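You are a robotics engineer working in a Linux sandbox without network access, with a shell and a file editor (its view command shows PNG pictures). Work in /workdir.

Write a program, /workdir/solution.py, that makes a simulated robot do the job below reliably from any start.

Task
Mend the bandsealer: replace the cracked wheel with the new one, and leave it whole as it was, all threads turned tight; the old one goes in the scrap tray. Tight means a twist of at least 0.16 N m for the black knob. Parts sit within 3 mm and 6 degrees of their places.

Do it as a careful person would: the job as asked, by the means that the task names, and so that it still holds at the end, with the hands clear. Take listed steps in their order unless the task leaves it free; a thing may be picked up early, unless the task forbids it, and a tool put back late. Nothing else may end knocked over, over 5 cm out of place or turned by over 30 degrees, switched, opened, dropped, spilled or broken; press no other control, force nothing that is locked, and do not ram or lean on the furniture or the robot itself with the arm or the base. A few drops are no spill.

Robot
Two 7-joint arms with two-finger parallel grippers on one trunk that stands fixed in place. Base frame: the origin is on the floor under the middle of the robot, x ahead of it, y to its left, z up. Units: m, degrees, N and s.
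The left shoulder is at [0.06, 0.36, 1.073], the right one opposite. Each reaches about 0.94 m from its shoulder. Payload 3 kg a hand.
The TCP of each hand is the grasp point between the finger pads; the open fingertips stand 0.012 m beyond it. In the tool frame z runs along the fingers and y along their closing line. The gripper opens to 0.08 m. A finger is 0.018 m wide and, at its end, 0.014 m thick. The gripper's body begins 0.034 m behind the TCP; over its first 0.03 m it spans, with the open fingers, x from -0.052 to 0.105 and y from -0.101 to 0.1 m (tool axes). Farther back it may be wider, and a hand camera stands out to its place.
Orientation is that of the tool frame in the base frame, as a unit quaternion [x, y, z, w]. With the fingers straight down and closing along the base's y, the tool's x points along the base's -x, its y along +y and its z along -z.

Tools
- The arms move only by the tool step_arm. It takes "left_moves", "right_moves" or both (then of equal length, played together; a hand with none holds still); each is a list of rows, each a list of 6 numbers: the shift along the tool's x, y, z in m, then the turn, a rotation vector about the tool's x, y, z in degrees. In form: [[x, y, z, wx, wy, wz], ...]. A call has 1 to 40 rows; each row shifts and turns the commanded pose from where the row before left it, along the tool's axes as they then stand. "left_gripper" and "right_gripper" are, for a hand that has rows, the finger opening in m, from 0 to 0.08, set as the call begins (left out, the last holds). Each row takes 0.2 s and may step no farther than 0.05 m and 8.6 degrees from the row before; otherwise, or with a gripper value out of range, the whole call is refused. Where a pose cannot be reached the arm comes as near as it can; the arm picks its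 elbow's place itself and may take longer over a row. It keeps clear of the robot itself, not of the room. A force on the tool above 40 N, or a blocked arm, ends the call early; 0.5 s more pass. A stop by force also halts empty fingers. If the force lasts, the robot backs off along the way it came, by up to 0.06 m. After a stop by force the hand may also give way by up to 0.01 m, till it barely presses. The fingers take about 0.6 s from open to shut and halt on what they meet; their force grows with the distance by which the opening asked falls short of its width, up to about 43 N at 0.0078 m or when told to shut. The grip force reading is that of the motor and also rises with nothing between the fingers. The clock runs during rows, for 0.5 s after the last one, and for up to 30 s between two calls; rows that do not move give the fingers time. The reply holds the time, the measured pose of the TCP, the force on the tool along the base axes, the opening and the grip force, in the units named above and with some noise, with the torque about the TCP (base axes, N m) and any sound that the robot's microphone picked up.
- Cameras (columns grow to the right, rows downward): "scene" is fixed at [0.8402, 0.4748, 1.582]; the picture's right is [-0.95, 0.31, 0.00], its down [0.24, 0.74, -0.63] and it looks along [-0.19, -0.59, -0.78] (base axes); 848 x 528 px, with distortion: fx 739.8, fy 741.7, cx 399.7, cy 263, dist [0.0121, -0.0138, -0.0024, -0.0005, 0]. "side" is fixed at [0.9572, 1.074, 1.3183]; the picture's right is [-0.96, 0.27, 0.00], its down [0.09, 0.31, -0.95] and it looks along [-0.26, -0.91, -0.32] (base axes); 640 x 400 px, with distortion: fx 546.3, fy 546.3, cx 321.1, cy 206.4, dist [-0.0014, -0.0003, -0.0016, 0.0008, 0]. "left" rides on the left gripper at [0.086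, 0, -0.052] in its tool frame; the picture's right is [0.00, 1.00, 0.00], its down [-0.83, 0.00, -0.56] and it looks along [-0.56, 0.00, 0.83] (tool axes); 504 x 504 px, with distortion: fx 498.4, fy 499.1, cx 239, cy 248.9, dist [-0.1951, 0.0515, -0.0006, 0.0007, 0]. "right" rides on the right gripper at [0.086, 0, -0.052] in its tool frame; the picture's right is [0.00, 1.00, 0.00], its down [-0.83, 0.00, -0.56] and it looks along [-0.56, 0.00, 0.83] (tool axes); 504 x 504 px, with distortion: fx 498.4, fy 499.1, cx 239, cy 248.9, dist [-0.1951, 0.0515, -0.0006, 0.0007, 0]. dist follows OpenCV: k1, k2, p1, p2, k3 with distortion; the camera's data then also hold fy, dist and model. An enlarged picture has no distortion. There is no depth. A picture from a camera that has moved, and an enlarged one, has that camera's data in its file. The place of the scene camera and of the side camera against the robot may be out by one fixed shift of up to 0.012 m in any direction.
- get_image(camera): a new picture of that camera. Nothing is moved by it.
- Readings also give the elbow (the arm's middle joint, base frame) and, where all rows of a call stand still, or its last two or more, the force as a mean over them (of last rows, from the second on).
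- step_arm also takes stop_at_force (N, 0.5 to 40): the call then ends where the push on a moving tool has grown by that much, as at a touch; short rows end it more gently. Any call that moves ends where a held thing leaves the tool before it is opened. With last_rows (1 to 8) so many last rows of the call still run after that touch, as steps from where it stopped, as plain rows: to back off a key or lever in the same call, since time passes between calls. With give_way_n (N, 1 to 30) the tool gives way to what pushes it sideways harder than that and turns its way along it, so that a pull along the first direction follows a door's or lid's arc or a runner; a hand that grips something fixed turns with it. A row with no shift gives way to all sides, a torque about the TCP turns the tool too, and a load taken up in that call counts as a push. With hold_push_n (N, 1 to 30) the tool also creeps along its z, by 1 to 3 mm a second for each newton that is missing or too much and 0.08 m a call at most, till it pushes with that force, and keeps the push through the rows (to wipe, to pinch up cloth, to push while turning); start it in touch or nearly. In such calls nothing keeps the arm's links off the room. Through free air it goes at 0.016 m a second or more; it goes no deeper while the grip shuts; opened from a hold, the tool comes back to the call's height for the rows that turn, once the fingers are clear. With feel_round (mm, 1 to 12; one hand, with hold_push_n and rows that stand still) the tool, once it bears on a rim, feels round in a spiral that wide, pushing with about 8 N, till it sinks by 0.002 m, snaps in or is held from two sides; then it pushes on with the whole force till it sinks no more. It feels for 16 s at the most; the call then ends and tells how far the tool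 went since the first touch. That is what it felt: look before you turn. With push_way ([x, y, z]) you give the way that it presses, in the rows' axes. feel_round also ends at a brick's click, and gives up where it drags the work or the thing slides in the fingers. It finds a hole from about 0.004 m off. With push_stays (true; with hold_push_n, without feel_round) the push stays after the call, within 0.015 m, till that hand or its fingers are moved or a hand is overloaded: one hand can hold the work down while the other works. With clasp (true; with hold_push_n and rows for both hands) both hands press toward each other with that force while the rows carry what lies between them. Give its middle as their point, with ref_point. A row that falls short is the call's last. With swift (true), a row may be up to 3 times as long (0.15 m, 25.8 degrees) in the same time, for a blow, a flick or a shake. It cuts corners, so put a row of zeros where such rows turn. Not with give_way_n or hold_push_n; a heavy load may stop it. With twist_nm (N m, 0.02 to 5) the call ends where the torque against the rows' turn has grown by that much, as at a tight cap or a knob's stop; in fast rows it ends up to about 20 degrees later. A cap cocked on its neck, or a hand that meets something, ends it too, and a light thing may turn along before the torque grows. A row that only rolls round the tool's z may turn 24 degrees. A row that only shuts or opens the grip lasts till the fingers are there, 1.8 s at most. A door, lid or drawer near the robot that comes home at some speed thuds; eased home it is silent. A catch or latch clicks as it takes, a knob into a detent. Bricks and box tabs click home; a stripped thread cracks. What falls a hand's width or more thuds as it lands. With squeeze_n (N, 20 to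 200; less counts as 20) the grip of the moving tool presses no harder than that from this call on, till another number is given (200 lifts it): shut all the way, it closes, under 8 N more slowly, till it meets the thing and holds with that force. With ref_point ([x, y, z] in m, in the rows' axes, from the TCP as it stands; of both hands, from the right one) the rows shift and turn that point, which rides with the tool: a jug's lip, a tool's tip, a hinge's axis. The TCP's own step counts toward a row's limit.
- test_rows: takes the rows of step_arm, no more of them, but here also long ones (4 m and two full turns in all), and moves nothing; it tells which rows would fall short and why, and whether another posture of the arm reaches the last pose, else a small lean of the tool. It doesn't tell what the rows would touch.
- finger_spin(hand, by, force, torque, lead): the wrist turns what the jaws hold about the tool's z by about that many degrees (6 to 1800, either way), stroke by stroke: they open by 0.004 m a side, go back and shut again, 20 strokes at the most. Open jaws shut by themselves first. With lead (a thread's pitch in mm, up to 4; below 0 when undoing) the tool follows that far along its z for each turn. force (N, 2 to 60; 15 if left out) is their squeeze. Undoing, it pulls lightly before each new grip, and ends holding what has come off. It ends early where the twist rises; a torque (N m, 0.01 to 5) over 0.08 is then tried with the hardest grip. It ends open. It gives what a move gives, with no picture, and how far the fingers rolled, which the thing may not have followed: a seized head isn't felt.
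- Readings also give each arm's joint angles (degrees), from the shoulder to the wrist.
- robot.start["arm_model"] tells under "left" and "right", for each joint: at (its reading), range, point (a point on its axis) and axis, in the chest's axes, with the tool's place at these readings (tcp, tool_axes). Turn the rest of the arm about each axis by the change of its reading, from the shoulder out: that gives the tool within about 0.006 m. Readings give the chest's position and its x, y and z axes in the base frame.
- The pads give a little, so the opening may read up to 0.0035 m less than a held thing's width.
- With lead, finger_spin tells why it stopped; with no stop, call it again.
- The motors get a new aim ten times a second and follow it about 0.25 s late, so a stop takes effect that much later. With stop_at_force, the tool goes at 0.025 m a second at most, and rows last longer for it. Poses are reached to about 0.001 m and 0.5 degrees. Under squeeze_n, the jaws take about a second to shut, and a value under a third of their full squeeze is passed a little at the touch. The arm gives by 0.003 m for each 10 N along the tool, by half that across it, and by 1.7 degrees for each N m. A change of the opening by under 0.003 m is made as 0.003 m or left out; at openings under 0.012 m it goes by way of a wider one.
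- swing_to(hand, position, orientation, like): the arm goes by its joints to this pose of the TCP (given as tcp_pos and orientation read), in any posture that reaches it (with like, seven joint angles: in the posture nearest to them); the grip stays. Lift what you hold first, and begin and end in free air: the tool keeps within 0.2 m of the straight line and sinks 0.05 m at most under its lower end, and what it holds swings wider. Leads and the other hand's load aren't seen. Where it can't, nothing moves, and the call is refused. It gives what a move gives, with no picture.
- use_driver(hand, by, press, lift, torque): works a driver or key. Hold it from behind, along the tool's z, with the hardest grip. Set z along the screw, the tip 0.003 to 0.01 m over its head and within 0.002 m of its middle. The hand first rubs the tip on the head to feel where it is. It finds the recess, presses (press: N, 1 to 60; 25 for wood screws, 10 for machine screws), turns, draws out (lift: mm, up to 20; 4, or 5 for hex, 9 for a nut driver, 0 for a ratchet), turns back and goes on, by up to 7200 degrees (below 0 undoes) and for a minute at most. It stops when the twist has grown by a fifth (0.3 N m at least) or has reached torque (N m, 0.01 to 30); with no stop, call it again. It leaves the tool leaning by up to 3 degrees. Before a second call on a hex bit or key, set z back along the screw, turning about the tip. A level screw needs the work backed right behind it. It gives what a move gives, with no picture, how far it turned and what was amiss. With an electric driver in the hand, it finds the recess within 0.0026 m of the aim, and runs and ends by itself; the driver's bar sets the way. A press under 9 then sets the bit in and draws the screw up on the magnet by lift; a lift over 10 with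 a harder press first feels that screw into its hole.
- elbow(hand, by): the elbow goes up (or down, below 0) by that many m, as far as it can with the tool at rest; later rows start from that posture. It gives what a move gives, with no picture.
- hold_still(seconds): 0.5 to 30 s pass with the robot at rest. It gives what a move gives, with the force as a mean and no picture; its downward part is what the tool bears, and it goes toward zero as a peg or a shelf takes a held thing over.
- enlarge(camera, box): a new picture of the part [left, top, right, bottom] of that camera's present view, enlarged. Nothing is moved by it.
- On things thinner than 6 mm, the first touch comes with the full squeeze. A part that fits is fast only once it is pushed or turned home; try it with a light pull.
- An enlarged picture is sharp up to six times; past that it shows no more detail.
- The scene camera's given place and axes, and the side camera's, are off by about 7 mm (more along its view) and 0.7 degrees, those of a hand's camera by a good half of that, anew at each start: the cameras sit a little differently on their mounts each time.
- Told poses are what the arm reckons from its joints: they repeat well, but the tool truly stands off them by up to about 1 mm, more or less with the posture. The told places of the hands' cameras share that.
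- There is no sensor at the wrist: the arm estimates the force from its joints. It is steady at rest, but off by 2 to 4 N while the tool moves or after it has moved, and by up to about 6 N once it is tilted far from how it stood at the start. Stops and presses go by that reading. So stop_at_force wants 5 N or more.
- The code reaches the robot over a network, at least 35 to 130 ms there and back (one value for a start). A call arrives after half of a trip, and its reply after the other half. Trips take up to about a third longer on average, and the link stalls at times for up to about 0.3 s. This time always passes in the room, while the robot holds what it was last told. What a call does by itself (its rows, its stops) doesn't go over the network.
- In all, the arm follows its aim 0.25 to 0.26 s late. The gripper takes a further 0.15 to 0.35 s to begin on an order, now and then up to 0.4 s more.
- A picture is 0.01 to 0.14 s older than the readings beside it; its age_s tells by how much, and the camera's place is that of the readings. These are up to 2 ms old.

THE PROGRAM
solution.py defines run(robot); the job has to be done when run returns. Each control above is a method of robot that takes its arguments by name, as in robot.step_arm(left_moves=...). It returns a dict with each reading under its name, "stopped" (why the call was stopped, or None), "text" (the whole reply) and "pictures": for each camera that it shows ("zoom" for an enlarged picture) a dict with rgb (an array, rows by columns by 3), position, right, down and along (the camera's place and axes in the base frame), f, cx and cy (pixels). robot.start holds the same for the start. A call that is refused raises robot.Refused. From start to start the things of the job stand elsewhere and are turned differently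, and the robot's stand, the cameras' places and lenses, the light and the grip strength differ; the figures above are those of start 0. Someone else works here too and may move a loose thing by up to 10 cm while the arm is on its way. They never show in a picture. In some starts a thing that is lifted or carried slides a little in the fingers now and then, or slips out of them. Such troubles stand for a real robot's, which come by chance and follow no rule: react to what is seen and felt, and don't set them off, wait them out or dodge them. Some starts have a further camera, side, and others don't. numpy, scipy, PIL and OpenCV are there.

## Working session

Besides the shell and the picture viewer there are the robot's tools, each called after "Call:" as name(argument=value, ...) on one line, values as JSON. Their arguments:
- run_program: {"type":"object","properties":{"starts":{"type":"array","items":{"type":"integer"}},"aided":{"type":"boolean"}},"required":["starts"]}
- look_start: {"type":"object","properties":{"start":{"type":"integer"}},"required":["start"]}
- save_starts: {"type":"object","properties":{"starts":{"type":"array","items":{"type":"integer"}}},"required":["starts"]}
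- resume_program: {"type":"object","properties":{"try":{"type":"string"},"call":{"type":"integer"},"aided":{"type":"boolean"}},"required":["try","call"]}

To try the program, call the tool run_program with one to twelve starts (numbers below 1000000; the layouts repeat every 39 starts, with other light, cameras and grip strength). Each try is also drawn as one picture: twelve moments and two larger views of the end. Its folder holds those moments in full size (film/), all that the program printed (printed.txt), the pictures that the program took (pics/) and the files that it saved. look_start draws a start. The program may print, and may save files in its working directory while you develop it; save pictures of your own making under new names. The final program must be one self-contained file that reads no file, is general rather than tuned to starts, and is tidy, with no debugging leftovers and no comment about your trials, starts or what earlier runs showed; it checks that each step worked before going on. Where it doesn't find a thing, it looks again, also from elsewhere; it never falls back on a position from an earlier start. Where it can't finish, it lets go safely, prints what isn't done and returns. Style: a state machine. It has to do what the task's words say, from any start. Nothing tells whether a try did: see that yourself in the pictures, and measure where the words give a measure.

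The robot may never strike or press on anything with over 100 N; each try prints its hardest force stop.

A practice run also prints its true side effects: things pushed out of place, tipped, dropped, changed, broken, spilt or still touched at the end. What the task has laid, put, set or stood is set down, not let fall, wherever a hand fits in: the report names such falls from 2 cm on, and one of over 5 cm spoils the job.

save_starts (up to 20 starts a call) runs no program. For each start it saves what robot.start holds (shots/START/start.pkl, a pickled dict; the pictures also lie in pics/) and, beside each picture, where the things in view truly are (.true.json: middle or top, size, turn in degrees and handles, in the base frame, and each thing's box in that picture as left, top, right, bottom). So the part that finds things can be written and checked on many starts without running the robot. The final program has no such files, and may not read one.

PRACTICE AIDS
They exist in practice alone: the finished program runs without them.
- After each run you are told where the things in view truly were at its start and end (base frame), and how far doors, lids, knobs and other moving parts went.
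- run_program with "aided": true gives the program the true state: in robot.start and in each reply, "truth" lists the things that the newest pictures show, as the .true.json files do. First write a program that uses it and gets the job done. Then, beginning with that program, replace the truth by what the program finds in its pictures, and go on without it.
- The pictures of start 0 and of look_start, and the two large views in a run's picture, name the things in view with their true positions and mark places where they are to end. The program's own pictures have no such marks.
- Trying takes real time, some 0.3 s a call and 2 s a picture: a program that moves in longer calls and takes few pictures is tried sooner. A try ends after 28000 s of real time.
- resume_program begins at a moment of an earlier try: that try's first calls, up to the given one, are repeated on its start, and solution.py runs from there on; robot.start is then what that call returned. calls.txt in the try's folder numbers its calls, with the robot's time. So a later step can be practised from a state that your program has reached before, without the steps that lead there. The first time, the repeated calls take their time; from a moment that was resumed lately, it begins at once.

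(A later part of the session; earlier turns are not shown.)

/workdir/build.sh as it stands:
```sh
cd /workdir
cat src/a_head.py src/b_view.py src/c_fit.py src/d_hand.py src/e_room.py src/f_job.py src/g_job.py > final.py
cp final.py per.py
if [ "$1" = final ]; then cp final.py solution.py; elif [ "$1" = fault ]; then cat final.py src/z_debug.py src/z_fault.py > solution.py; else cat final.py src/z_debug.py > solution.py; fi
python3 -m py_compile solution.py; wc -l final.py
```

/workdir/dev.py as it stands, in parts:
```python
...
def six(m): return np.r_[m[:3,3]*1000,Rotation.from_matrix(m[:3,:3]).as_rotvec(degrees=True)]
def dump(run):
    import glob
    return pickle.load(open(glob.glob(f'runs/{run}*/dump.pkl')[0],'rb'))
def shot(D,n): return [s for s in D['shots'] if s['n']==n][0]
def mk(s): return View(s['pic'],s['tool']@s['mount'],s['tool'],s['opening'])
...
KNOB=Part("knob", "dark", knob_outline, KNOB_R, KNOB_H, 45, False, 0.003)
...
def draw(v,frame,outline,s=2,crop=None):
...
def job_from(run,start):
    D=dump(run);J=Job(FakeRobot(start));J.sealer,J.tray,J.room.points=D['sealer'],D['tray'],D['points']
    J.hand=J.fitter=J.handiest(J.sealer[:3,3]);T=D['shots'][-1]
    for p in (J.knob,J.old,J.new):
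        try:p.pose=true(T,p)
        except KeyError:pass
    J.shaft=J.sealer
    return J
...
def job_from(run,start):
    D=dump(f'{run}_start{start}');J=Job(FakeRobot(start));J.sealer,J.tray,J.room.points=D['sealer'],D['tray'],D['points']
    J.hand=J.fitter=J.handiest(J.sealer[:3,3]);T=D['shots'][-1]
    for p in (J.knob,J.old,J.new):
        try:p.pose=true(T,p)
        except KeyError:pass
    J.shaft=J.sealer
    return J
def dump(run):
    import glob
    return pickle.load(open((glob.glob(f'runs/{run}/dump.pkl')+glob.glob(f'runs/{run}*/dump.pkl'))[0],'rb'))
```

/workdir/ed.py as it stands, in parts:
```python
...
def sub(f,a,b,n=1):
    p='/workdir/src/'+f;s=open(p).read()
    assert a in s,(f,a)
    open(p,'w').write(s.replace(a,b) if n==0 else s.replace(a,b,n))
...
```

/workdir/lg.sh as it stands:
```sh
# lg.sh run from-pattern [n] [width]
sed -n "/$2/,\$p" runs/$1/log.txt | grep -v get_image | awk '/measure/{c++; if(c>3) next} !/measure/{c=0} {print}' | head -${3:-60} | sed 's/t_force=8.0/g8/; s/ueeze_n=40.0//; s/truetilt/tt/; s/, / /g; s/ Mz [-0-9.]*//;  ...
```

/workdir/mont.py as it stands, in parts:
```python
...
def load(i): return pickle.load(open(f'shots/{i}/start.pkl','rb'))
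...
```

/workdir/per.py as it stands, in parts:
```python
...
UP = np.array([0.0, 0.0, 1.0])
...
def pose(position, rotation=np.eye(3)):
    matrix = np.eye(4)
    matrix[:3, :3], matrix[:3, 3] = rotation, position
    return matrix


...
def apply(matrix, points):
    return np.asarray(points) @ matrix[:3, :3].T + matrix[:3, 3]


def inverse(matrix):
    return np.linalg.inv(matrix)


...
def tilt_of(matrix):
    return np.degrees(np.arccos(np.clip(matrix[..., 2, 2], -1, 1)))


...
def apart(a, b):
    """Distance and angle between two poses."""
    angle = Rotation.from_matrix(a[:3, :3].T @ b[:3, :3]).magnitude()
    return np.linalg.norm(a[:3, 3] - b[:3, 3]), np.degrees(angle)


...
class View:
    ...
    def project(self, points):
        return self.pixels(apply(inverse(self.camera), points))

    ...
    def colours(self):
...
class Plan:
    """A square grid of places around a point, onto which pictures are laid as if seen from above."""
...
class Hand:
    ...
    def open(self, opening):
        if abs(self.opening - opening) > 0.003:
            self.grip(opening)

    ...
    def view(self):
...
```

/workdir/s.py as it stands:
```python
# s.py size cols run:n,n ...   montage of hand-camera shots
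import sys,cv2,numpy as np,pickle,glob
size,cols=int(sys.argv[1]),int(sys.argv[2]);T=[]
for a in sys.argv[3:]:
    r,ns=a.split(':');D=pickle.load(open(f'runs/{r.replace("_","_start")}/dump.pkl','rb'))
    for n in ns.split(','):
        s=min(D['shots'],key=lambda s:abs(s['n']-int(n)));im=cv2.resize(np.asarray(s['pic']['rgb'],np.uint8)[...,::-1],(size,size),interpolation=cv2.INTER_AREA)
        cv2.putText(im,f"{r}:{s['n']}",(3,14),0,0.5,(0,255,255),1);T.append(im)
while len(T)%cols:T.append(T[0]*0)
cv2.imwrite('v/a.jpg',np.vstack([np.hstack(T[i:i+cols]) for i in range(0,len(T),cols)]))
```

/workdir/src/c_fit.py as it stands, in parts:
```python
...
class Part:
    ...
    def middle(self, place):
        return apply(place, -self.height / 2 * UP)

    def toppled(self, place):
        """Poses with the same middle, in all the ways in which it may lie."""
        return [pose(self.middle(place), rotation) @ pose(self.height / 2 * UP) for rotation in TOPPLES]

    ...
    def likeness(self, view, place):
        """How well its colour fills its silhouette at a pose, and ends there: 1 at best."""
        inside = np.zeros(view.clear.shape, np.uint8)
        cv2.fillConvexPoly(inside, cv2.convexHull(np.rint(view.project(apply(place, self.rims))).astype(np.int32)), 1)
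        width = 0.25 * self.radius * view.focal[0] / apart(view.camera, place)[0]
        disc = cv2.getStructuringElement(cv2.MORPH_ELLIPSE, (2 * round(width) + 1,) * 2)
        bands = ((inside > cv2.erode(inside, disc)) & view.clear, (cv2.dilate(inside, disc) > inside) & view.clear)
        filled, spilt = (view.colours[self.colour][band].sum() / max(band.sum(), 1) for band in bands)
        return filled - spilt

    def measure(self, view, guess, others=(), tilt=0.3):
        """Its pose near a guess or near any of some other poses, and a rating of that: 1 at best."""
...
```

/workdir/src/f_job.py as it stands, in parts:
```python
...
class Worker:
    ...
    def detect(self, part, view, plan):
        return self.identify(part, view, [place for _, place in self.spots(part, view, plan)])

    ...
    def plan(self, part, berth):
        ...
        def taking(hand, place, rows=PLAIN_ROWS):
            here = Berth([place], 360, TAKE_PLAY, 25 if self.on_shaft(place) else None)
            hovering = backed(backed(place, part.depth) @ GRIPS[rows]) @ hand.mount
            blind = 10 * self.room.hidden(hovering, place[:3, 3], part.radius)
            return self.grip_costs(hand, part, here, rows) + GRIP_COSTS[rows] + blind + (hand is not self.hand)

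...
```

```bash
cd /workdir && sh lg.sh 018_start3 "INJECT" 45 250; echo; sh lg.sh 018_start26 "INJECT" 32 250
```

```text
INJECT
!! setback the knob slipped out of the fingers
== recover cpu 35
65 step r 1 gripper=0.004  t 293.2 [0.4548 -0.39 0.8735] yaw 175.4 lean 0.3 F [-1.1 1.3 0.6] w 0.004  
66 step r 10 t_force=25.0 t 295.8 [0.4545 -0.3902 0.9137] yaw 175.4 lean 0.2 F [-1.9 0.6 0.7] w 0.004  
== park_knob cpu 35
67 step r 1 gripper=0.06  t 297.5 [0.4545 -0.3901 0.9137] yaw 175.4 lean 0.3 F [-2.0 0.6 0.7] w 0.0595  
68 step r 32 t 304.6 [0.3856 -0.2061 1.0995] yaw -70.0 lean 0.2 F [-0.7 1.5 -0.1] w 0.0595  
   measure knob share 0.75 d 0.44 moved [1.2 -2.1 -3.2 -0.4 -0.5 17.8] tilt 0.6 err [-0.9 -3.2 -3.5] yaw 0.3 tt 0
   measure knob share 0.76 d 0.44 moved [9.1 -28.0 -37.1 -0.4 -0.6 17.8] tilt 0.7 err [-1.0 -3.1 -3.4] yaw 0.3 tt 0
   measure knob share 0.75 d 0.44 moved [-20.8 53.8 62.8 -0.4 -0.5 17.8] tilt 0.6 err [-0.9 -3.2 -3.6] yaw 0.3 tt 0
70 step r 3 t 308.5 [0.403 -0.2429 1.1094] yaw -69.9 lean 0.2 F [-1.7 2.6 0.1] w 0.0595  
72 step r 4 t 310.1 [0.3736 -0.1724 1.1249] yaw -70.2 lean 0.4 F [-1.2 0.9 0.5] w 0.0595  
74 step r 9 t 315.0 [0.403 -0.2204 1.0217] yaw -74.6 lean 15.0 F [-2.3 1.1 0.2] w 0.0595  ['right hand out of reach approached as far as the arm can: row 5 (row 5: joint 3 7 at its end (1 is at the shoulder); short by 0.029 m and 4.0 degrees)']
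75 step r 24 g8 t 316.2 [0.4062 -0.2256 1.0135] yaw -74.6 lean 15.5 F [-1.6 1.4 0.9] w 0.0595  ['right hand out of reach approached as far as the arm can: row 3 (row 3: joint 3 7 at its end (1 is at the shoulder); short by 0.005 m and 1.0 degrees)']
!! setback the right hand stopped 105 mm short
== recover cpu 41
76 step r 1 gripper=0.0635  t 317.4 [0.4062 -0.2256 1.0134] yaw -74.6 lean 15.5 F [-1.5 1.4 0.9] w 0.0635  
== park_knob cpu 41
77 step r 1 gripper=0.06  t 318.9 [0.4062 -0.2256 1.0134] yaw -74.6 lean 15.5 F [-1.5 1.4 0.8] w 0.0595  
78 step r 5 t 320.6 [0.3853 -0.2065 1.0995] yaw -70.2 lean 0.5 F [-1.2 1.2 -0.7] w 0.0595  
   measure knob share 0.75 d 0.44 moved [1.6 -2.3 -2.6 -0.3 -0.2 17.7] tilt 0.4 err [-0.5 -3.4 -3.0] yaw 0.2 tt 0
   measure knob share 0.75 d 0.44 moved [9.6 -28.2 -36.5 -0.3 -0.2 17.7] tilt 0.4 err [-0.6 -3.3 -2.8] yaw 0.2 tt 0
   measure knob share 0.75 d 0.44 moved [-20.4 55.6 63.4 -0.3 -0.3 17.7] tilt 0.4 err [-0.5 -3.4 -3.0] yaw 0.2 tt 0
80 step r 3 t 324.0 [0.4022 -0.2426 1.11] yaw -70.3 lean 0.5 F [-1.2 1.0 0.9] w 0.0595  
82 step r 4 t 325.6 [0.3729 -0.1732 1.1242] yaw -70.3 lean 0.5 F [-0.9 0.4 1.0] w 0.0595  
84 step r 9 t 330.4 [0.4035 -0.2222 1.0201] yaw -74.9 lean 15.1 F [-1.2 2.2 0.2] w 0.0595  ['right hand out of reach approached as far as the arm can: row 5 (row 5: joint 3 7 at its end (1 is at the shoulder); short by 0.026 m and 4.0 degrees)']
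85 step r 24 g8 t 331.6 [0.4065 -0.2274 1.0113] yaw -74.8 lean 15.9 F [-2.1 1.3 1.2] w 0.0595  ['right hand out of reach approached as far as the arm can: row 3 (row 3: joint 3 7 at its end (1 is at the shoulder); short by 0.005 m and 1.0 degrees)']
!! setback the right hand stopped 103 mm short
== recover cpu 47
86 step r 1 gripper=0.0635  t 332.6 [0.4064 -0.2275 1.0114] yaw -74.7 lean 15.8 F [-2.1 1.3 1.2] w 0.0635  
== park_knob cpu 47
87 step r 1 gripper=0.06  t 334.1 [0.4064 -0.2275 1.0114] yaw -74.7 lean 15.8 F [-2.2 1.3 1.2] w 0.0595  
88 step r 5 t 335.8 [0.3855 -0.206 1.0999] yaw -69.8 lean 0.1 F [-0.8 0.6 0.5] w 0.0595  
   measure knob share 0.76 d 0.44 moved [1.4 -2.0 -3.2 -0.4 -0.2 17.6] tilt 0.5 err [-0.8 -3.1 -3.6] yaw 0.1 tt 0
   measure knob share 0.76 d 0.44 moved [9.3 -27.9 -37.1 -0.4 -0.3 17.6] tilt 0.5 err [-0.8 -3.0 -3.4] yaw 0.1 tt 0
   measure knob share 0.76 d 0.44 moved [-18.5 53.8 62.5 -0.3 -0.1 17.5] tilt 0.3 err [-0.7 -3.3 -3.9] yaw 0.0 tt 0
90 step r 3 t 339.1 [0.4033 -0.2427 1.1098] yaw -69.8 lean 0.3 F [-1.2 1.3 0.5] w 0.0595  
92 step r 4 t 340.6 [0.3736 -0.1722 1.1251] yaw -70.0 lean 0.2 F [-0.6 0.5 0.1] w 0.0595  
94 step r 9 t 345.4 [0.403 -0.2212 1.0221] yaw -74.7 lean 15.0 F [-1.6 2.5 0.7] w 0.0595  ['right hand out of reach approached as far as the arm can: row 5 (row 5: joint 3 7 at its end (1 is at the shoulder); short by 0.028 m and 4.0 degrees)']
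95 step r 24 g8 t 346.7 [0.4064 -0.2267 1.0136] yaw -74.8 lean 15.5 F [-2.9 1.8 -0.2] w 0.0595  ['right hand out of reach approached as far as the arm can: row 3 (row 3: joint 3 7 at its end (1 is at the shoulder); short by 0.005 m and 1.0 degrees)']
!! setback the right hand stopped 104 mm short
== recover cpu 52
96 step r 1 gripper=0.0635  t 347.7 [0.4063 -0.2266 1.0137] yaw -74.7 lean 15.9 F [-2.6 0.7 0.2] w 0.0635  
== park_knob cpu 52

INJECT
!! setback the knob slipped out of the fingers
== recover cpu 27
64 step l 1 gripper=0.004  t 298.6 [0.5899 0.115 0.8787] yaw 99.2 lean 0.4 F [0.4 -0.2 -1.2] w 0.0042  
65 step l 10 t_force=25.0 t 301.2 [0.5899 0.1155 0.918] yaw 99.2 lean 0.4 F [0.1 -0.9 -1.4] w 0.0042  
== park_knob cpu 27
66 step l 1 gripper=0.06  t 302.7 [0.59 0.1155 0.9181] yaw 99.2 lean 0.4 F [0.0 -1.1 -1.3] w 0.0604  
67 step l 11 t 305.6 [0.4908 0.0545 1.0995] yaw 30.3 lean 9.8 F [1.9 -0.2 0.2] w 0.0604  
   measure knob share 0.24 d 0.41 moved [11.4 3.2 -20.5 -0.3 0.4 8.3] tilt 0.5 err [15.2 6.1 -25.2] yaw -17.2 tt 90
   measure knob share 0.13 d 0.36 moved [4.4 1.0 -11.0 0.5 0.0 -1.4] tilt 0.5 err [-7.7 -1.9 18.3] yaw 18.1 tt 90
   measure knob share 0.06 d 0.57 moved [-4.2 -13.1 9.6 0.9 0.1 20.1] tilt 0.9 err [-2.3 324.0 -61.1] yaw -5.4 tt 90
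69 step l 3 t 316.4 [0.4677 0.0225 1.1089] yaw 30.3 lean 9.8 F [-0.4 -0.4 1.0] w 0.0604  
71 step l 2 t 317.4 [0.4608 0.0369 1.1247] yaw 30.3 lean 9.8 F [0.9 -0.5 0.4] w 0.0604  
73 step l 9 t 322.8 [0.4801 0.044 0.919] yaw 9.8 lean 30.1 F [-2.2 -1.3 0.2] w 0.0604  
   measure knob share 0.14 d 0.23 moved [-2.1 -1.4 1.2 -0.6 -0.8 -3.0] tilt 90.5 err [0.8 0.8 1.2] yaw 17.2 tt 90
   measure knob share 0.28 d 0.24 moved [-8.6 14.5 -10.1 -57.8 -70.5 -40.5] tilt 152.4 err [0.1 -2.3 -5.6] yaw 7.1 tt 90
77 step l 13 t 329.5 [0.4694 -0.2453 1.0989] yaw -9.9 lean 20.0 F [-1.2 -0.4 2.1] w 0.0604  
   measure knob share 0.10 d 0.62 moved [-20.3 4.6 5.9 0.3 0.3 -0.6] tilt 0.5 err [283.1 -361.6 -64.8] yaw 18.9 tt 90
   measure knob share 0.19 d 0.71 moved [-43.3 -1.2 7.3 2.0 0.1 19.1] tilt 1.9 err [402.2 -259.1 -63.4] yaw -6.4 tt 90
   measure knob share 0.12 d 0.81 moved [-0.8 -0.7 7.4 -0.2 0.1 5.6] tilt 0.2 err [508.7 -373.0 -63.3] yaw -19.9 tt 90
79 step l 3 t 337.9 [0.4363 -0.2681 1.109] yaw -9.9 lean 20.1 F [-1.9 -1.1 0.6] w 0.0604  
81 step l 3 t 339.1 [0.4348 -0.239 1.1242] yaw -10.0 lean 19.5 F [-0.9 -1.2 1.9] w 0.0604  
83 step l 12 t 345.4 [0.668 -0.0287 1.0998] yaw -49.9 lean 10.3 F [-0.9 -1.0 0.8] w 0.0604  
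   measure knob share 0.19 d 0.77 moved [18.9 -28.2 -12.1 -0.2 -0.4 -14.6] tilt 0.4 err [394.5 -572.5 -82.9] yaw 4.9 tt 90
   measure knob share 0.15 d 0.65 moved [3.9 1.5 -17.7 0.3 -0.1 3.5] tilt 0.3 err [211.4 -496.7 -88.5] yaw -22.0 tt 90
   measure knob share 0.04 d 0.39 moved [-5.5 12.5 34.0 -0.1 -0.1 -4.0] tilt 0.1 err [144.1 -145.8 -36.8] yaw 15.5 tt 90
85 step l 3 t 355.5 [0.646 -0.0627 1.1098] yaw -49.9 lean 10.4 F [-1.0 -2.1 1.6] w 0.0604  
87 step l 4 t 357.0 [0.6452 -0.0017 1.1246] yaw -49.9 lean 9.9 F [0.7 -0.5 1.3] w 0.0604  
89 step l 13 t 363.3 [0.8721 0.2677 1.0997] yaw -60.2 lean 29.9 F [-1.3 -0.9 0.3] w 0.0604  
   measure knob share 0.08 d 0.58 moved [-28.2 22.0 13.2 0.3 0.4 -16.5] tilt 0.5 err [604.3 -13.2 -57.5] yaw 3.0 tt 90
   measure knob share 0.05 d 0.63 moved [13.5 -2.8 -2.4 -0.5 0.4 13.9] tilt 0.6 err [555.9 -126.2 -73.2] yaw -11.6 tt 90
   measure knob share 0.08 d 0.66 moved [26.4 -14.5 -29.9 -0.0 0.2 -21.0] tilt 0.2 err [614.9 -91.8 -100.6] yaw -1.5 tt 90
```

```bash
cd /workdir && sh lg.sh 018_start7 "== fit_new" 42 250; grep -h -B4 "held thing left" runs/018_start{7,6,12}/log.txt | grep -v "measure\|get_im" | sed 's/, / /g; s/ Mz [-0-9.]*//; s/ q7 [-0-9.]*//' | cut -c1-150
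```

```text
== fit_new cpu 62
   plan new wheel left yaw(sealer) -47 lean -25 off [-2.0 1.0 -2.0] gap 18 strain 2.8 None
125 step l 1 gripper=0.067  t 400.9 [0.5446 -0.1216 0.8262] yaw -84.2 lean 5.1 F [0.7 0.2 -0.6] w 0.0675  
126 step l 2 t 402.7 [0.5448 -0.1216 0.8458] yaw -84.2 lean 5.1 F [0.5 -0.2 0.0] w 0.0675  
127 step l 17 t 406.7 [0.8784 0.1938 0.8446] yaw 178.4 lean 24.8 F [1.6 2.3 -1.1] w 0.0675  
128 step l 2 t 407.6 [0.8769 0.1942 0.8155] yaw 178.5 lean 24.8 F [1.6 1.4 0.8] w 0.0675  
   measure new wheel share 0.94 d 0.14 moved [-3.4 -0.3 -0.1 0.2 0.6 -0.1] tilt 0.6 err [-0.3 0.0 -0.1] yaw 0.3 tt 0
130 step l 2 t 409.1 [0.8845 0.1927 0.7934] yaw 177.9 lean 24.9 F [0.3 1.9 -0.7] w 0.0675  
131 step l 9 g8 t 411.5 [0.8995 0.1924 0.7622] yaw 178.4 lean 25.2 F [1.5 1.4 0.1] w 0.0675  
   measure new wheel share 0.90 d 0.10 moved [0.2 0.0 0.8 -0.1 0.1 -0.0] tilt 0.2 err [-0.1 0.1 0.7] yaw 0.3 tt 0
133 step l 1 gripper=0.0  t 413.9 [0.8998 0.1925 0.7622] yaw 178.4 lean 25.3 F [0.3 1.7 -0.2] w 0.0514  
134 step l 4 t_force=25.0 t 415.2 [0.9003 0.1922 0.7735] yaw 178.4 lean 25.2 F [1.0 1.2 -0.9] w 0.0514  
!! setback the new wheel cannot be put down as it is held
== recover cpu 66
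135 step l 10 t_force=25.0 t 418.7 [0.9004 0.1922 0.8138] yaw 178.4 lean 25.2 F [0.8 2.4 -1.1] w 0.0514  
   measure new wheel share 0.81 d 0.10 moved [0.1 0.1 0.2 0.3 0.2 -0.5] tilt 0.4 err [-0.5 0.1 0.5] yaw -0.3 tt 0
137 step l 16 t 423.9 [0.7077 0.3217 0.8056] yaw -84.2 lean 10.4 F [-0.4 -0.8 -1.1] w 0.0514  
   measure new wheel share 0.89 d 0.10 moved [-0.0 0.0 -0.1 0.2 0.3 0.3] tilt 15.2 err [-0.2 -0.7 0.9] yaw -0.3 tt 15
139 step l 2 t 425.5 [0.7092 0.3221 0.8023] yaw -84.6 lean 10.0 F [1.0 -0.2 -1.3] w 0.0514  
140 step l 7 g8 t 427.5 [0.7081 0.3227 0.7726] yaw -84.5 lean 10.6 F [0.3 -0.5 -1.3] w 0.0514  
141 step l 12 g8 t 429.4 [0.7082 0.3231 0.7669] yaw -84.4 lean 10.3 F [0.5 0.6 -2.0] w 0.0515 STOP 7 (left hand): touch
142 step l 1 gripper=0.06  t 430.6 [0.7083 0.323 0.7669] yaw -84.5 lean 10.2 F [0.5 0.7 -1.3] w 0.0605  
143 step l 6 t 432.3 [0.7091 0.3119 0.8264] yaw -84.5 lean 10.2 F [0.9 -0.9 -0.8] w 0.0605  
   measure new wheel share 0.92 d 0.15 moved [-3.0 1.8 1.5 0.1 0.2 1.2] tilt 0.2 err [0.5 -0.7 0.6] yaw -0.3 tt 0
== fit_new cpu 68
   plan new wheel left yaw(sealer) 21 lean 0 off [-0.0 0.0 -2.0] gap 21 strain 0.0 None
145 step l 1 gripper=0.067  t 434.7 [0.7092 0.312 0.8263] yaw -84.5 lean 10.2 F [0.9 -0.9 -0.7] w 0.0675  
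146 step l 6 t 437.3 [0.7082 0.3195 0.822] yaw -114.2 lean 0.1 F [0.9 0.5 -1.2] w 0.0675  
   measure new wheel share 0.90 d 0.14 moved [0.6 0.1 0.0 -0.0 0.1 -0.1] tilt 0.1 err [0.1 -0.3 0.6] yaw -0.4 tt 0
148 step l 2 t 438.8 [0.7079 0.3195 0.7976] yaw -114.2 lean 0.1 F [1.5 -0.3 -0.7] w 0.0675  
149 step l 8 g8 t 440.9 [0.708 0.3197 0.7634] yaw -114.1 lean 0.2 F [1.3 0.4 -0.2] w 0.0675  
   measure new wheel share 0.88 d 0.10 moved [-0.1 -0.3 0.1 -0.5 -0.1 0.5] tilt 0.5 err [0.4 -0.1 0.7] yaw 0.0 tt 0
151 step l 1 gripper=0.0  t 443.3 [0.708 0.3195 0.7624] yaw -114.1 lean 0.3 F [0.2 0.5 -0.2] w 0.0514  
152 step l 4 t_force=25.0 t 444.7 [0.7079 0.3195 0.7754] yaw -114.1 lean 0.2 F [-0.6 -0.1 -1.5] w 0.0514  
153 step l 5 t 446.8 [0.7075 0.32 0.8581] yaw -114.2 lean 0.2 F [0.9 0.4 -0.9] w 0.0 STOP 4 (left hand): the held thing left the tool;  
!! setback the new wheel slipped out of the fingers
== recover cpu 72
154 step l 1 gripper=0.004  t 448.0 [0.7076 0.32 0.8584] yaw -114.2 lean 0.3 F [0.9 0.1 -0.5] w 0.004  
155 step l 10 t_force=25.0 t 450.6 [0.7076 0.3197 0.8978] yaw -114.2 lean 0.2 F [1.1 0.4 -0.1] w 0.004  
== fit_new cpu 72
156 step l 1 gripper=0.06  t 452.1 [0.7076 0.3197 0.8978] yaw -114.2 lean 0.3 F [1.1 0.4 -0.1] w 0.0602  
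157 step l 21 t 456.9 [0.5591 0.1955 1.0999] yaw 40.2 lean 0.1 F [1.7 1.2 -0.3] w 0.0602  
85 step l 1 gripper=0.0 ueeze_n=40.0 t 338.3 [0.5887 0.1332 0.834] yaw -15.1 lean 0.3 F [0.2 3.7 0.6] w 0.0514  
86 step l 11 t_force=25.0 t 341.1 [0.5882 0.1324 0.8822] yaw -15.2 lean 0.1 F [0.9 -0.7 -0.5] w 0.0514  
== scrap_old cpu 48
87 step l 2 t 343.3 [0.5885 0.1327 0.8844] yaw -15.2 lean 0.1 F [0.4 0.4 -0.9] w 0.0514  
--
151 step l 1 gripper=0.0 ueeze_n=40.0 t 443.3 [0.708 0.3195 0.7624] yaw -114.1 lean 0.3 F [0.2 0.5 -0.2] w 0.0514  
152 step l 4 t_force=25.0 t 444.7 [0.7079 0.3195 0.7754] yaw -114.1 lean 0.2 F [-0.6 -0.1 -1.5] w 0.0514  
--
153 step l 1 gripper=0.0 ueeze_n=40.0 t 476.5 [0.7321 0.0592 0.7624] yaw -45.5 lean 10.3 F [-1.4 0.1 2.4] w 0.0518  
154 step l 4 t_force=25.0 t 477.9 [0.7317 0.0596 0.7736] yaw -45.5 lean 10.3 F [-0.5 0.1 -0.7] w 0.0518  
--
95 step l 1 gripper=0.0 ueeze_n=40.0 t 357.7 [0.7999 0.1904 0.7635] yaw 164.1 lean 4.7 F [-1.1 -0.3 0.9] w 0.0514  
96 step l 4 t_force=25.0 t 359.1 [0.7999 0.1901 0.7753] yaw 164.1 lean 4.7 F [0.2 0.7 -0.1] w 0.0514  
```

```bash
cd /workdir && grep -n "^6[78] \|^7[0-5] " runs/018_start3/log.txt | grep step | cut -c1-150; python3 -c "
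import pickle;s=pickle.load(open('shots/3/start.pkl','rb'));print(s['arm_model']['right']['range'],s['arm_model']['left']['range'])"; sed -n '/INJECT/,$p' runs/018_start26/log.txt | grep "measure\|get_image left\|==\|!!" | awk '/get_image/{printf "[%s]",$1;next} /measure/{if($4>=0.25)print;next}{print}' | sed 's/, / /g' | cut -c1-200; python3 s.py 504 3 018_26:68,74,142
```

```text
93:67 step r 1 gripper=0.06 ueeze_n=40.0 t 297.5 [0.4545, -0.3901, 0.9137] yaw 175.4 lean 0.3 F [-2.0, 0.6, 0.7] Mz -0.08 w 0.0595 q7 -140.0  
94:68 step r 32 t 304.6 [0.3856, -0.2061, 1.0995] yaw -70.0 lean 0.2 F [-0.7, 1.5, -0.1] Mz -0.08 w 0.0595 q7 110.3  
102:70 step r 3 t 308.5 [0.403, -0.2429, 1.1094] yaw -69.9 lean 0.2 F [-1.7, 2.6, 0.1] Mz 0.01 w 0.0595 q7 105.5  
104:72 step r 4 t 310.1 [0.3736, -0.1724, 1.1249] yaw -70.2 lean 0.4 F [-1.2, 0.9, 0.5] Mz -0.13 w 0.0595 q7 113.6  
106:74 step r 9 t 315.0 [0.403, -0.2204, 1.0217] yaw -74.6 lean 15.0 F [-2.3, 1.1, 0.2] Mz -0.02 w 0.0595 q7 118.8  ['right hand out of reach, approac
107:75 step r 24 t_force=8.0 t 316.2 [0.4062, -0.2256, 1.0135] yaw -74.6 lean 15.5 F [-1.6, 1.4, 0.9] Mz 0.09 w 0.0595 q7 118.6  ['right hand out of r
[[-164.0, 164.0], [-99.0, 99.0], [-164.0, 164.0], [6.0, 174.0], [-164.0, 164.0], [-33.0, 179.0], [-209.0, 119.0]] [[-164.0, 164.0], [-99.0, 99.0], [-164.0, 164.0], [6.0, 174.0], [-164.0, 164.0], [-33.0, 179.0], [-209.0, 119.0]]
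!! setback the knob slipped out of the fingers
== recover cpu 27
== park_knob cpu 27
[68]   measure knob share 0.46 d 0.39 moved [-8.3 5.1 -5.7 -85.2 -35.5 39.4] tilt 89.8 err [3.0 1.4 -0.4] yaw 18.6 truetilt 90
   measure knob share 0.46 d 0.39 moved [7.7 11.1 -39.7 -85.2 -35.5 39.4] tilt 89.8 err [3.0 1.4 -0.4] yaw 18.7 truetilt 90
[70][72][74]   measure knob share 0.28 d 0.24 moved [-8.6 14.5 -10.1 -57.8 -70.5 -40.5] tilt 152.4 err [0.1 -2.3 -5.6] yaw 7.1 truetilt 90
[78]   measure knob share 0.34 d 0.63 moved [-116.6 5.6 48.1 -67.3 -9.1 -4.0] tilt 67.8 err [329.8 -261.9 -16.4] yaw -0.1 truetilt 90
[80][82][84][86][88][90][92][94][96]   measure knob share 0.51 d 0.42 moved [6.5 14.9 -39.0 61.6 65.2 2.4] tilt 89.7 err [-1.4 4.3 0.2] yaw -22.1 truetilt 90
   measure knob share 0.51 d 0.42 moved [8.5 -9.3 -4.8 61.7 65.2 2.4] tilt 89.8 err [-1.4 4.2 0.4] yaw -22.1 truetilt 90
[98][100][102]   measure knob share 0.29 d 0.22 moved [-14.2 1.3 -10.0 -70.9 -18.5 27.9] tilt 22.3 err [-11.3 -2.2 2.0] yaw 19.7 truetilt 90
[104][106]   measure knob share 0.26 d 0.41 moved [4.4 -3.8 -4.9 -0.3 0.2 -21.1] tilt 0.4 err [8.8 -5.1 -9.6] yaw -1.6 truetilt 90
   measure knob share 0.29 d 0.39 moved [8.7 -4.1 -17.2 0.3 -0.3 5.9] tilt 0.4 err [-4.7 2.7 12.1] yaw -19.6 truetilt 90
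   measure knob share 0.42 d 0.41 moved [4.6 -5.5 -2.5 19.0 10.7 11.1] tilt 21.8 err [7.0 -3.8 -6.5] yaw -15.9 truetilt 90
   measure knob share 0.57 d 0.42 moved [24.4 -15.0 -39.4 61.6 65.3 2.5] tilt 89.7 err [3.4 -1.6 -0.2] yaw -21.9 truetilt 90
[108][110][112]   measure knob share 0.27 d 0.22 moved [-15.0 2.5 -20.2 -73.1 -18.8 24.6] tilt 21.9 err [-13.8 -1.7 2.9] yaw 18.5 truetilt 90
[114]   measure knob share 0.27 d 0.61 moved [-8.5 -13.0 11.9 -28.4 26.4 -6.5] tilt 38.7 err [131.5 461.4 -56.6] yaw 19.8 truetilt 90
[116][118][121][123]   measure knob share 0.40 d 0.47 moved [-4.3 9.9 -7.5 -70.8 -47.2 33.7] tilt 83.5 err [4.3 4.9 -3.4] yaw 10.1 truetilt 90
   measure knob share 0.40 d 0.71 moved [41.7 7.4 -42.4 74.0 38.2 -4.8] tilt 83.2 err [328.1 -28.9 -104.3] yaw 10.3 truetilt 90
[125][127][129]   measure knob share 0.35 d 0.22 moved [-20.2 0.2 2.3 -67.9 -45.7 -11.7] tilt 159.8 err [-14.0 -3.2 2.7] yaw -20.4 truetilt 90
[131][133][136]   measure knob share 0.48 d 0.16 moved [6.3 -7.0 -4.5 33.4 85.0 -32.2] tilt 89.7 err [0.2 1.0 0.7] yaw 22.5 truetilt 90
!! setback the knob cannot be reached
== recover cpu 178
== park_knob cpu 178
!! setback the knob cannot be reached
== recover cpu 183
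== park_knob cpu 183
!! setback the knob cannot be reached
== recover cpu 188
== park_knob cpu 188
!! setback the knob cannot be reached
== recover cpu 194
== give_up cpu 194
```

View /workdir/v/a.jpg

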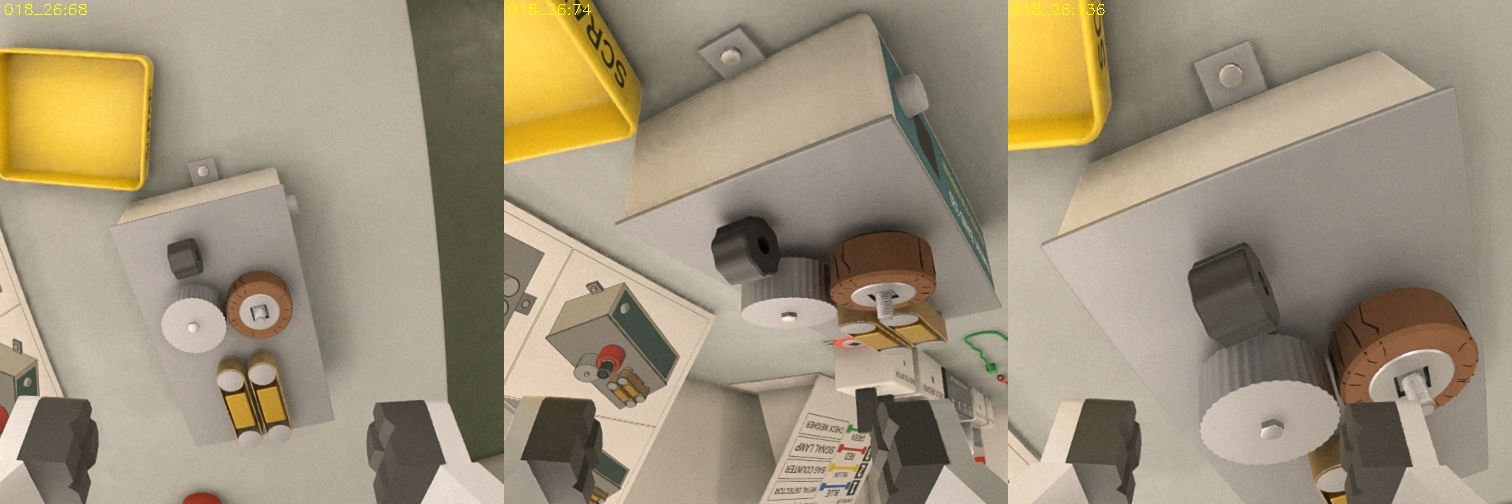

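```bash
cd /workdir && grep -l "truetilt [1-9][0-9]" runs/018*/log.txt; cat > t24.py <<'E'
from dev import *
D=dump('018_start26');s=shot(D,136);v=mk(s);c=np.array(s['truth']['black knob']['centre'])
g=pose(c+.01*UP);F,r=KNOB.measure(v,g,KNOB.toppled(g));print(r,six(F),tilt_of(F))
T=[]
for n in (74,102,129,136):
    v=mk(shot(D,n));G,r=KNOB.measure(v,F);print(n,'%.2f like %.2f'%(r,KNOB.likeness(v,G)),six(inverse(F)@G))
    im=draw(v,G,KNOB.outline,3,crop=360)
    m=cv2.resize(v.colours['dark'].astype(np.uint8)*255,None,fx=3,fy=3);c=(v.project(apply(G,[0,0,-.01]))*3).astype(int);c=np.clip(c,180,1512-180)
    T.append(np.vstack([im,np.dstack([m[c[1]-180:c[1]+180,c[0]-180:c[0]+180]]*3)]))
cv2.imwrite('v/a.jpg',np.hstack(T))
E
OMP_NUM_THREADS=1 python3 t24.py
```

```text
runs/018_start26/log.txt
runs/018_start6/log.txt
runs/018_start7/log.txt
runs/018_start9/log.txt
0.482072265752432 [591.67  58.31 820.72  33.43  85.01 -32.21] 89.74823341101009
74 0.14 like 0.19 [-0.52  0.34  0.58 -0.61 -0.19 -0.55]
102 0.11 like 0.15 [-0.28  0.59  0.63 -0.1   0.14 -1.37]
129 0.10 like 0.14 [-0.19  0.33  0.35 -0.07  0.4  -1.73]
136 0.47 like 0.48 [-0. -0. -0. -0. -0.  0.]
```

View /workdir/v/a.jpg

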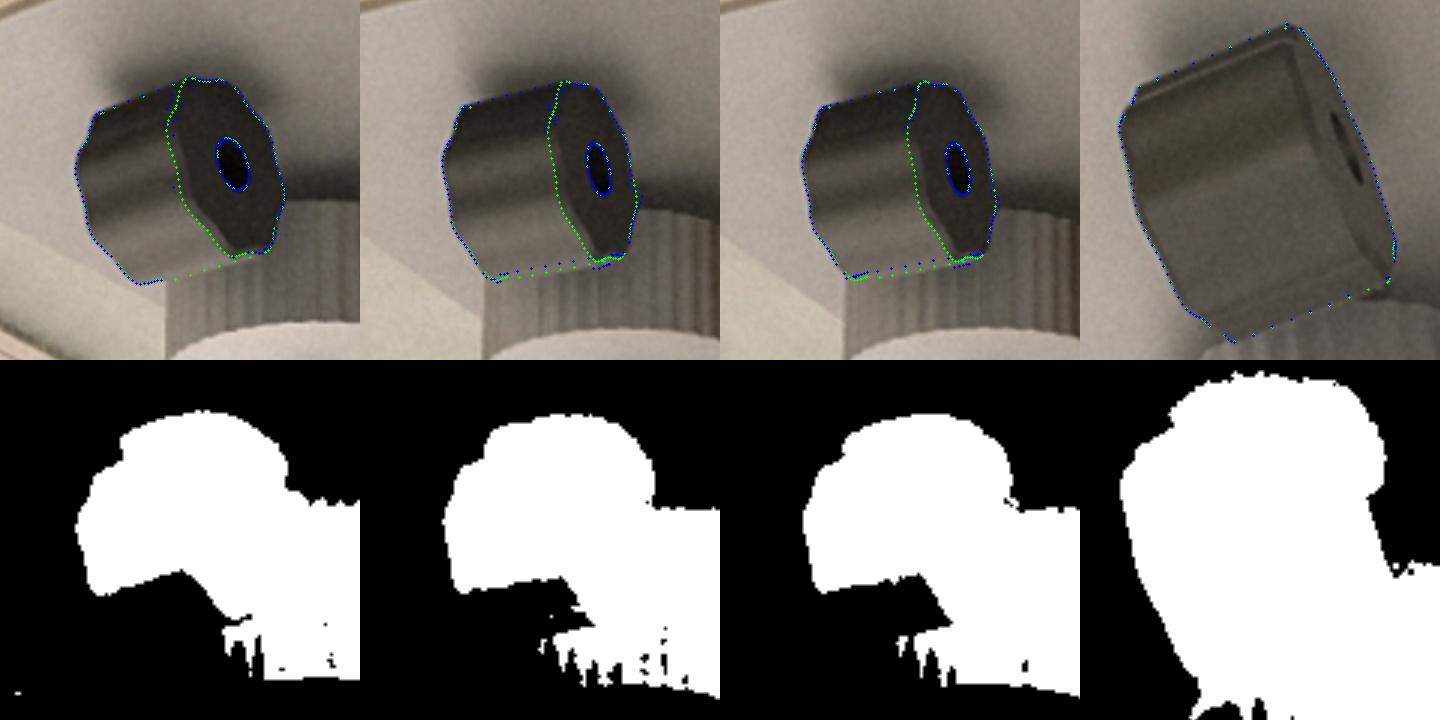

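```bash
cd /workdir && cat t20.py && cat > e4.py <<'E'
from ed import *
sub('c_fit.py','''        filled, spilt = (view.colours[self.colour][band].sum() / max(band.sum(), 1) for band in bands)
        return filled - spilt''','''        tint = -view.shade / 0.6 if self.colour == "dark" else view.colours[self.colour]
        filled, spilt = (tint[band].mean() if band.any() else np.nan for band in bands)
        return np.nan_to_num(np.clip(filled - spilt, 0, 1))''')
sub('g_job.py','lean=25','lean=22')
sub('f_job.py','25 if self.on_shaft','22 if self.on_shaft')
E
python3 e4.py; sh build.sh fault; cat > t25.py <<'E'
# detect the knob in every search view after a drop
from dev import *
import sys,glob
for run in sys.argv[1:]:
    r,st=run.split('_');J=job_from(r,int(st));D=dump(f'{r}_start{st}')
    for s in D['shots']:
        t=s['truth'].get('black knob')
        if not t or s['held'] is not None or s['state'] not in ('PARK_KNOB','START_KNOB'): continue
        v=mk(s);c=np.array(t['centre']);d=np.linalg.norm(v.camera[:3,3]-c);u=v.project(c)
        if d<.15 or (s['n']-2 in [q['n'] for q in D['shots']] and d>.2 and apart(shot(D,s['n']-2)['tool'],s['tool'])[0]<.08): continue
        F=J.detect(J.knob,v,Plan(c,.3))
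        print(run,s['n'],'d %.2f'%d,'in' if (u>0).all() and (u<504).all() else 'OUT','tt',t['tilt'],' | '.join('%.2f e%.0f t%.0f'%(q,1000*np.linalg.norm(J.knob.middle(f)-c),tilt_of(f)) for f,q in F[:6]),flush=True)
E
export OMP_NUM_THREADS=1; python3 t25.py 018_26 018_3 > o0 & python3 t25.py 018_6 018_9 018_4 018_7 016_42 > o1; wait; cat o0 o1
```

```text
# detect on far views
from dev import *
import sys,glob,time
for f in sorted(glob.glob('runs/016_start*/dump.pkl'))[int(sys.argv[1])::2]:
    D=pickle.load(open(f,'rb'));last=-9;J=job_from('016',int(f[14:-9]))
    for s in D['shots']:
        if s['held'] is not None or s['n']<last+7 or s['tool'][2,3]<.9 or (s['n']>36 and '42' not in f): continue
        last=s['n'];v=mk(s);c=v.camera;aim=c[:3,3]+c[:3,2]*(c[2,3]-.76)/-c[2,2];o=''
        for p in (KNOB,NEW) if s['n']>100 or s['n']%3==0 else (NEW,):
            t=s['truth'].get({'knob':'black knob'}.get(p.name,p.name));t0=time.time()
            if not t: continue
            u=v.project(np.array(t['centre']));vis=(u>20).all() and (u<484).all()
            F=J.detect(p,v,Plan(aim,.3))
            o+=' | %s vis %d d%.2f'%(p.name[:3],vis,np.linalg.norm(c[:3,3]-t['centre']))+''.join(' [%.2f: %.0f t%.0f]'%(r,1000*np.linalg.norm(p.middle(x)-t['centre']),tilt_of(x)) for x,r in F[:2])+' %.0fs'%(time.time()-t0)
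        print(f[14:-9],s['n'],o,flush=True)
1459 final.py
018_26 68 d 0.39 in tt 90 0.57 e4 t90 | 0.57 e4 t90 | 0.17 e10 t0 | 0.09 e271 t0 | 0.06 e45 t1 | 0.00 e315 t0
018_26 74 d 0.23 in tt 90 0.30 e26 t89 | 0.21 e45 t3 | 0.17 e90 t1 | 0.12 e62 t2 | 0.05 e347 t0
018_26 78 d 0.47 OUT tt 90 0.22 e271 t68 | 0.20 e244 t81 | 0.07 e269 t0 | 0.02 e283 t0
018_26 84 d 0.32 OUT tt 90 0.07 e298 t0 | 0.02 e235 t0
018_26 90 d 0.47 OUT tt 90 0.22 e290 t88 | 0.12 e266 t1 | 0.12 e275 t1 | 0.09 e294 t0
018_26 96 d 0.42 in tt 90 0.56 e4 t90 | 0.56 e5 t90 | 0.16 e44 t0 | 0.06 e294 t0
018_26 102 d 0.24 in tt 90 0.34 e25 t1 | 0.26 e32 t18 | 0.18 e31 t89 | 0.15 e26 t0 | 0.14 e46 t0 | 0.13 e73 t3
018_26 104 d 0.17 in tt 90 0.30 e29 t64 | 0.25 e38 t39 | 0.19 e44 t7 | 0.11 e335 t0 | 0.08 e55 t2 | 0.07 e26 t0
018_26 106 d 0.41 in tt 90 0.77 e4 t90 | 0.77 e4 t90 | 0.44 e15 t0 | 0.43 e15 t1 | 0.13 e283 t0 | 0.08 e245 t0
018_26 112 d 0.23 in tt 90 0.32 e29 t13 | 0.18 e36 t0 | 0.18 e94 t1 | 0.10 e42 t2
018_26 114 d 0.37 OUT tt 90 0.05 e302 t0 | 0.04 e110 t0 | 0.01 e354 t58 | 0.01 e295 t0 | 0.00 e369 t0
018_26 121 d 0.28 OUT tt 90 
018_26 123 d 0.46 in tt 90 0.46 e7 t84 | 0.16 e37 t0 | 0.16 e40 t0 | 0.08 e301 t0 | 0.06 e314 t1
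018_26 129 d 0.24 in tt 90 0.31 e29 t13 | 0.28 e37 t87 | 0.23 e33 t1 | 0.20 e58 t1 | 0.16 e233 t2 | 0.16 e26 t2
018_26 136 d 0.16 in tt 90 0.70 e1 t90 | 0.27 e16 t5 | 0.18 e28 t44 | 0.15 e19 t2 | 0.05 e30 t0
018_3 69 d 0.44 in tt 0 0.90 e5 t1 | 0.89 e5 t1 | 0.89 e5 t0 | 0.04 e293 t1 | 0.03 e272 t0
018_3 79 d 0.44 in tt 0 0.89 e4 t0 | 0.89 e4 t0 | 0.89 e5 t0 | 0.10 e369 t1 | 0.05 e295 t0 | 0.04 e273 t0
018_3 89 d 0.44 in tt 0 0.92 e5 t1 | 0.92 e5 t0 | 0.92 e5 t0 | 0.05 e295 t0
018_3 99 d 0.44 in tt 0 0.90 e4 t1 | 0.90 e4 t1 | 0.90 e4 t1 | 0.06 e353 t1 | 0.06 e292 t0 | 0.05 e269 t0
018_6 70 d 0.41 in tt 0 0.58 e7 t1 | 0.58 e7 t1 | 0.06 e265 t0
018_6 76 d 0.23 in tt 0 0.63 e2 t1 | 0.39 e15 t4 | 0.09 e326 t0 | 0.08 e64 t1 | 0.06 e141 t0
018_6 83 d 0.15 in tt 0 0.47 e1 t1 | 0.44 e6 t64 | 0.43 e4 t64 | 0.33 e7 t3 | 0.30 e276 t87 | 0.21 e282 t0
018_6 97 d 0.15 in tt 0 0.83 e1 t0 | 0.59 e1 t5 | 0.22 e65 t1 | 0.07 e277 t0
018_6 194 d 0.15 in tt 0 0.84 e1 t0 | 0.60 e3 t5
018_9 71 d 0.40 in tt 0 0.68 e5 t2 | 0.68 e5 t2 | 0.07 e74 t1 | 0.06 e63 t0
018_9 77 d 0.25 in tt 0 0.86 e3 t1 | 0.86 e4 t1 | 0.15 e260 t0 | 0.13 e85 t0 | 0.09 e336 t0 | 0.07 e214 t9
018_4 68 d 0.16 in tt 0 0.91 e2 t1 | 0.28 e67 t3 | 0.25 e17 t2 | 0.12 e69 t0
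018_4 110 d 0.16 in tt 0 0.93 e2 t1 | 0.31 e310 t0 | 0.23 e19 t0 | 0.11 e319 t0
018_4 125 d 0.41 in tt 0 0.84 e3 t0 | 0.83 e3 t0 | 0.09 e285 t0 | 0.06 e46 t0 | 0.04 e121 t0
018_4 131 d 0.24 in tt 0 0.98 e1 t1 | 0.37 e33 t3 | 0.31 e44 t4 | 0.12 e177 t0 | 0.03 e254 t1
018_4 138 d 0.16 in tt 0 0.61 e2 t0 | 0.60 e2 t1 | 0.21 e257 t0 | 0.19 e288 t0 | 0.11 e301 t0
018_7 78 d 0.16 in tt 0 0.92 e2 t1 | 0.45 e11 t5 | 0.18 e65 t1 | 0.08 e279 t0
018_7 193 d 0.15 in tt 0 0.92 e1 t1 | 0.34 e12 t6 | 0.21 e70 t1
018_7 211 d 0.37 in tt 0 0.52 e2 t1 | 0.52 e2 t1 | 0.52 e2 t1 | 0.52 e2 t1 | 0.05 e291 t1 | 0.00 e298 t0
018_7 217 d 0.15 in tt 0 0.53 e1 t1 | 0.52 e1 t1 | 0.52 e1 t1 | 0.27 e146 t14 | 0.23 e112 t16 | 0.21 e148 t8
018_7 219 d 0.19 in tt 0 0.56 e1 t1 | 0.56 e1 t1 | 0.12 e101 t3 | 0.08 e65 t0 | 0.06 e164 t0
018_7 221 d 0.20 in tt 0 0.49 e1 t1 | 0.49 e1 t1 | 0.49 e1 t1 | 0.49 e1 t1 | 0.15 e305 t1 | 0.11 e70 t0
016_42 114 d 0.43 in tt 90 0.82 e4 t89 | 0.81 e4 t89 | 0.56 e123 t62 | 0.34 e32 t4 | 0.32 e133 t2 | 0.29 e22 t3
016_42 120 d 0.17 in tt 90 0.93 e1 t90 | 0.63 e30 t25 | 0.40 e64 t1 | 0.33 e257 t15 | 0.20 e10 t0 | 0.09 e51 t3
016_42 122 d 0.15 in tt 90 0.90 e4 t89 | 0.88 e4 t89 | 0.55 e43 t20 | 0.41 e58 t3 | 0.27 e21 t2 | 0.24 e9 t5
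016_42 126 d 0.43 in tt 90 0.57 e5 t90 | 0.37 e11 t2 | 0.37 e12 t2 | 0.07 e248 t0 | 0.04 e254 t0 | 0.02 e243 t0
016_42 132 d 0.16 in tt 90 0.86 e2 t90 | 0.82 e1 t90 | 0.77 e12 t83 | 0.44 e61 t1 | 0.30 e23 t3 | 0.21 e10 t4
016_42 134 d 0.33 in tt 90 0.56 e2 t90 | 0.56 e2 t90 | 0.22 e5 t0 | 0.19 e30 t4
016_42 137 d 0.45 in tt 90 0.72 e51 t84 | 0.61 e5 t89 | 0.40 e52 t1 | 0.39 e13 t1 | 0.35 e138 t0 | 0.03 e272 t0
016_42 143 d 0.15 in tt 90 0.92 e0 t90 | 0.92 e0 t90 | 0.51 e45 t13 | 0.45 e54 t3 | 0.26 e13 t2 | 0.21 e10 t3
016_42 145 d 0.33 OUT tt 90 0.55 e48 t39
016_42 151 d 0.20 OUT tt 90 
016_42 155 d 0.18 OUT tt 90 
```

```bash
cd /workdir && for f in runs/01[78]_*/log.txt; do sed -n '1,/== unscrew/p' $f | grep "measure new" | awk -v f=$f '{if($7>0.35){if($5>a)a=$5}else{if($5>b)b=$5}} END{printf "%s %s %s; ", substr(f,15,2),a,b}'; done; cat > t26.py <<'E'
from dev import *
J=job_from('016',42);D=dump('016_start42');T=[]
for n,k in ((114,2),(137,0),(120,1),(132,2)):
    s=shot(D,n);v=mk(s);c=np.array(s['truth']['black knob']['centre']);f,q=J.detect(J.knob,v,Plan(c,.3))[k]
    print(n,q,KNOB.likeness(v,f),apply(inverse(J.sealer),KNOB.middle(f)),tilt_of(f));T.append(draw(v,f,KNOB.outline,3,crop=380))
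cv2.imwrite('v/a.jpg',np.hstack(T))
E
OMP_NUM_THREADS=1 python3 t26.py
```

```text
0/ 0.84 0.91; 10 0.81 0.82; 14 0.84 0.90; 20 0.84 0.86; 26 0.87 0.83; 27 0.54 0.78; 31 0.35 0.85; 34 0.84 0.87; 38 0.83 0.82; 42 0.80 0.73; 5/ 0.22 0.34; 7/ 0.82 0.80; 1/ 0.93 0.92; 11 0.83 0.80; 12 0.29 0.72; 13 0.70 0.64; 2/ 0.81 0.80; 26 0.85 0.84; 3/ 0.53 0.78; 4/ 0.82 0.86; 6/ 0.87 0.88; 7/ 0.82 0.80; 8/ 0.82 0.86; 9/ 0.84 0.49; 114 0.558903 0.81118554 [-0.04  0.11 -0.07] 62.4326983429835
137 0.71929824 1.0 [ 0.02 -0.    0.04] 83.58376158020178
120 0.63440645 0.7566653 [-0.01  0.05 -0.  ] 25.010430934395355
132 0.7719298 1.0 [-0.    0.04  0.01] 83.45332992806637
```

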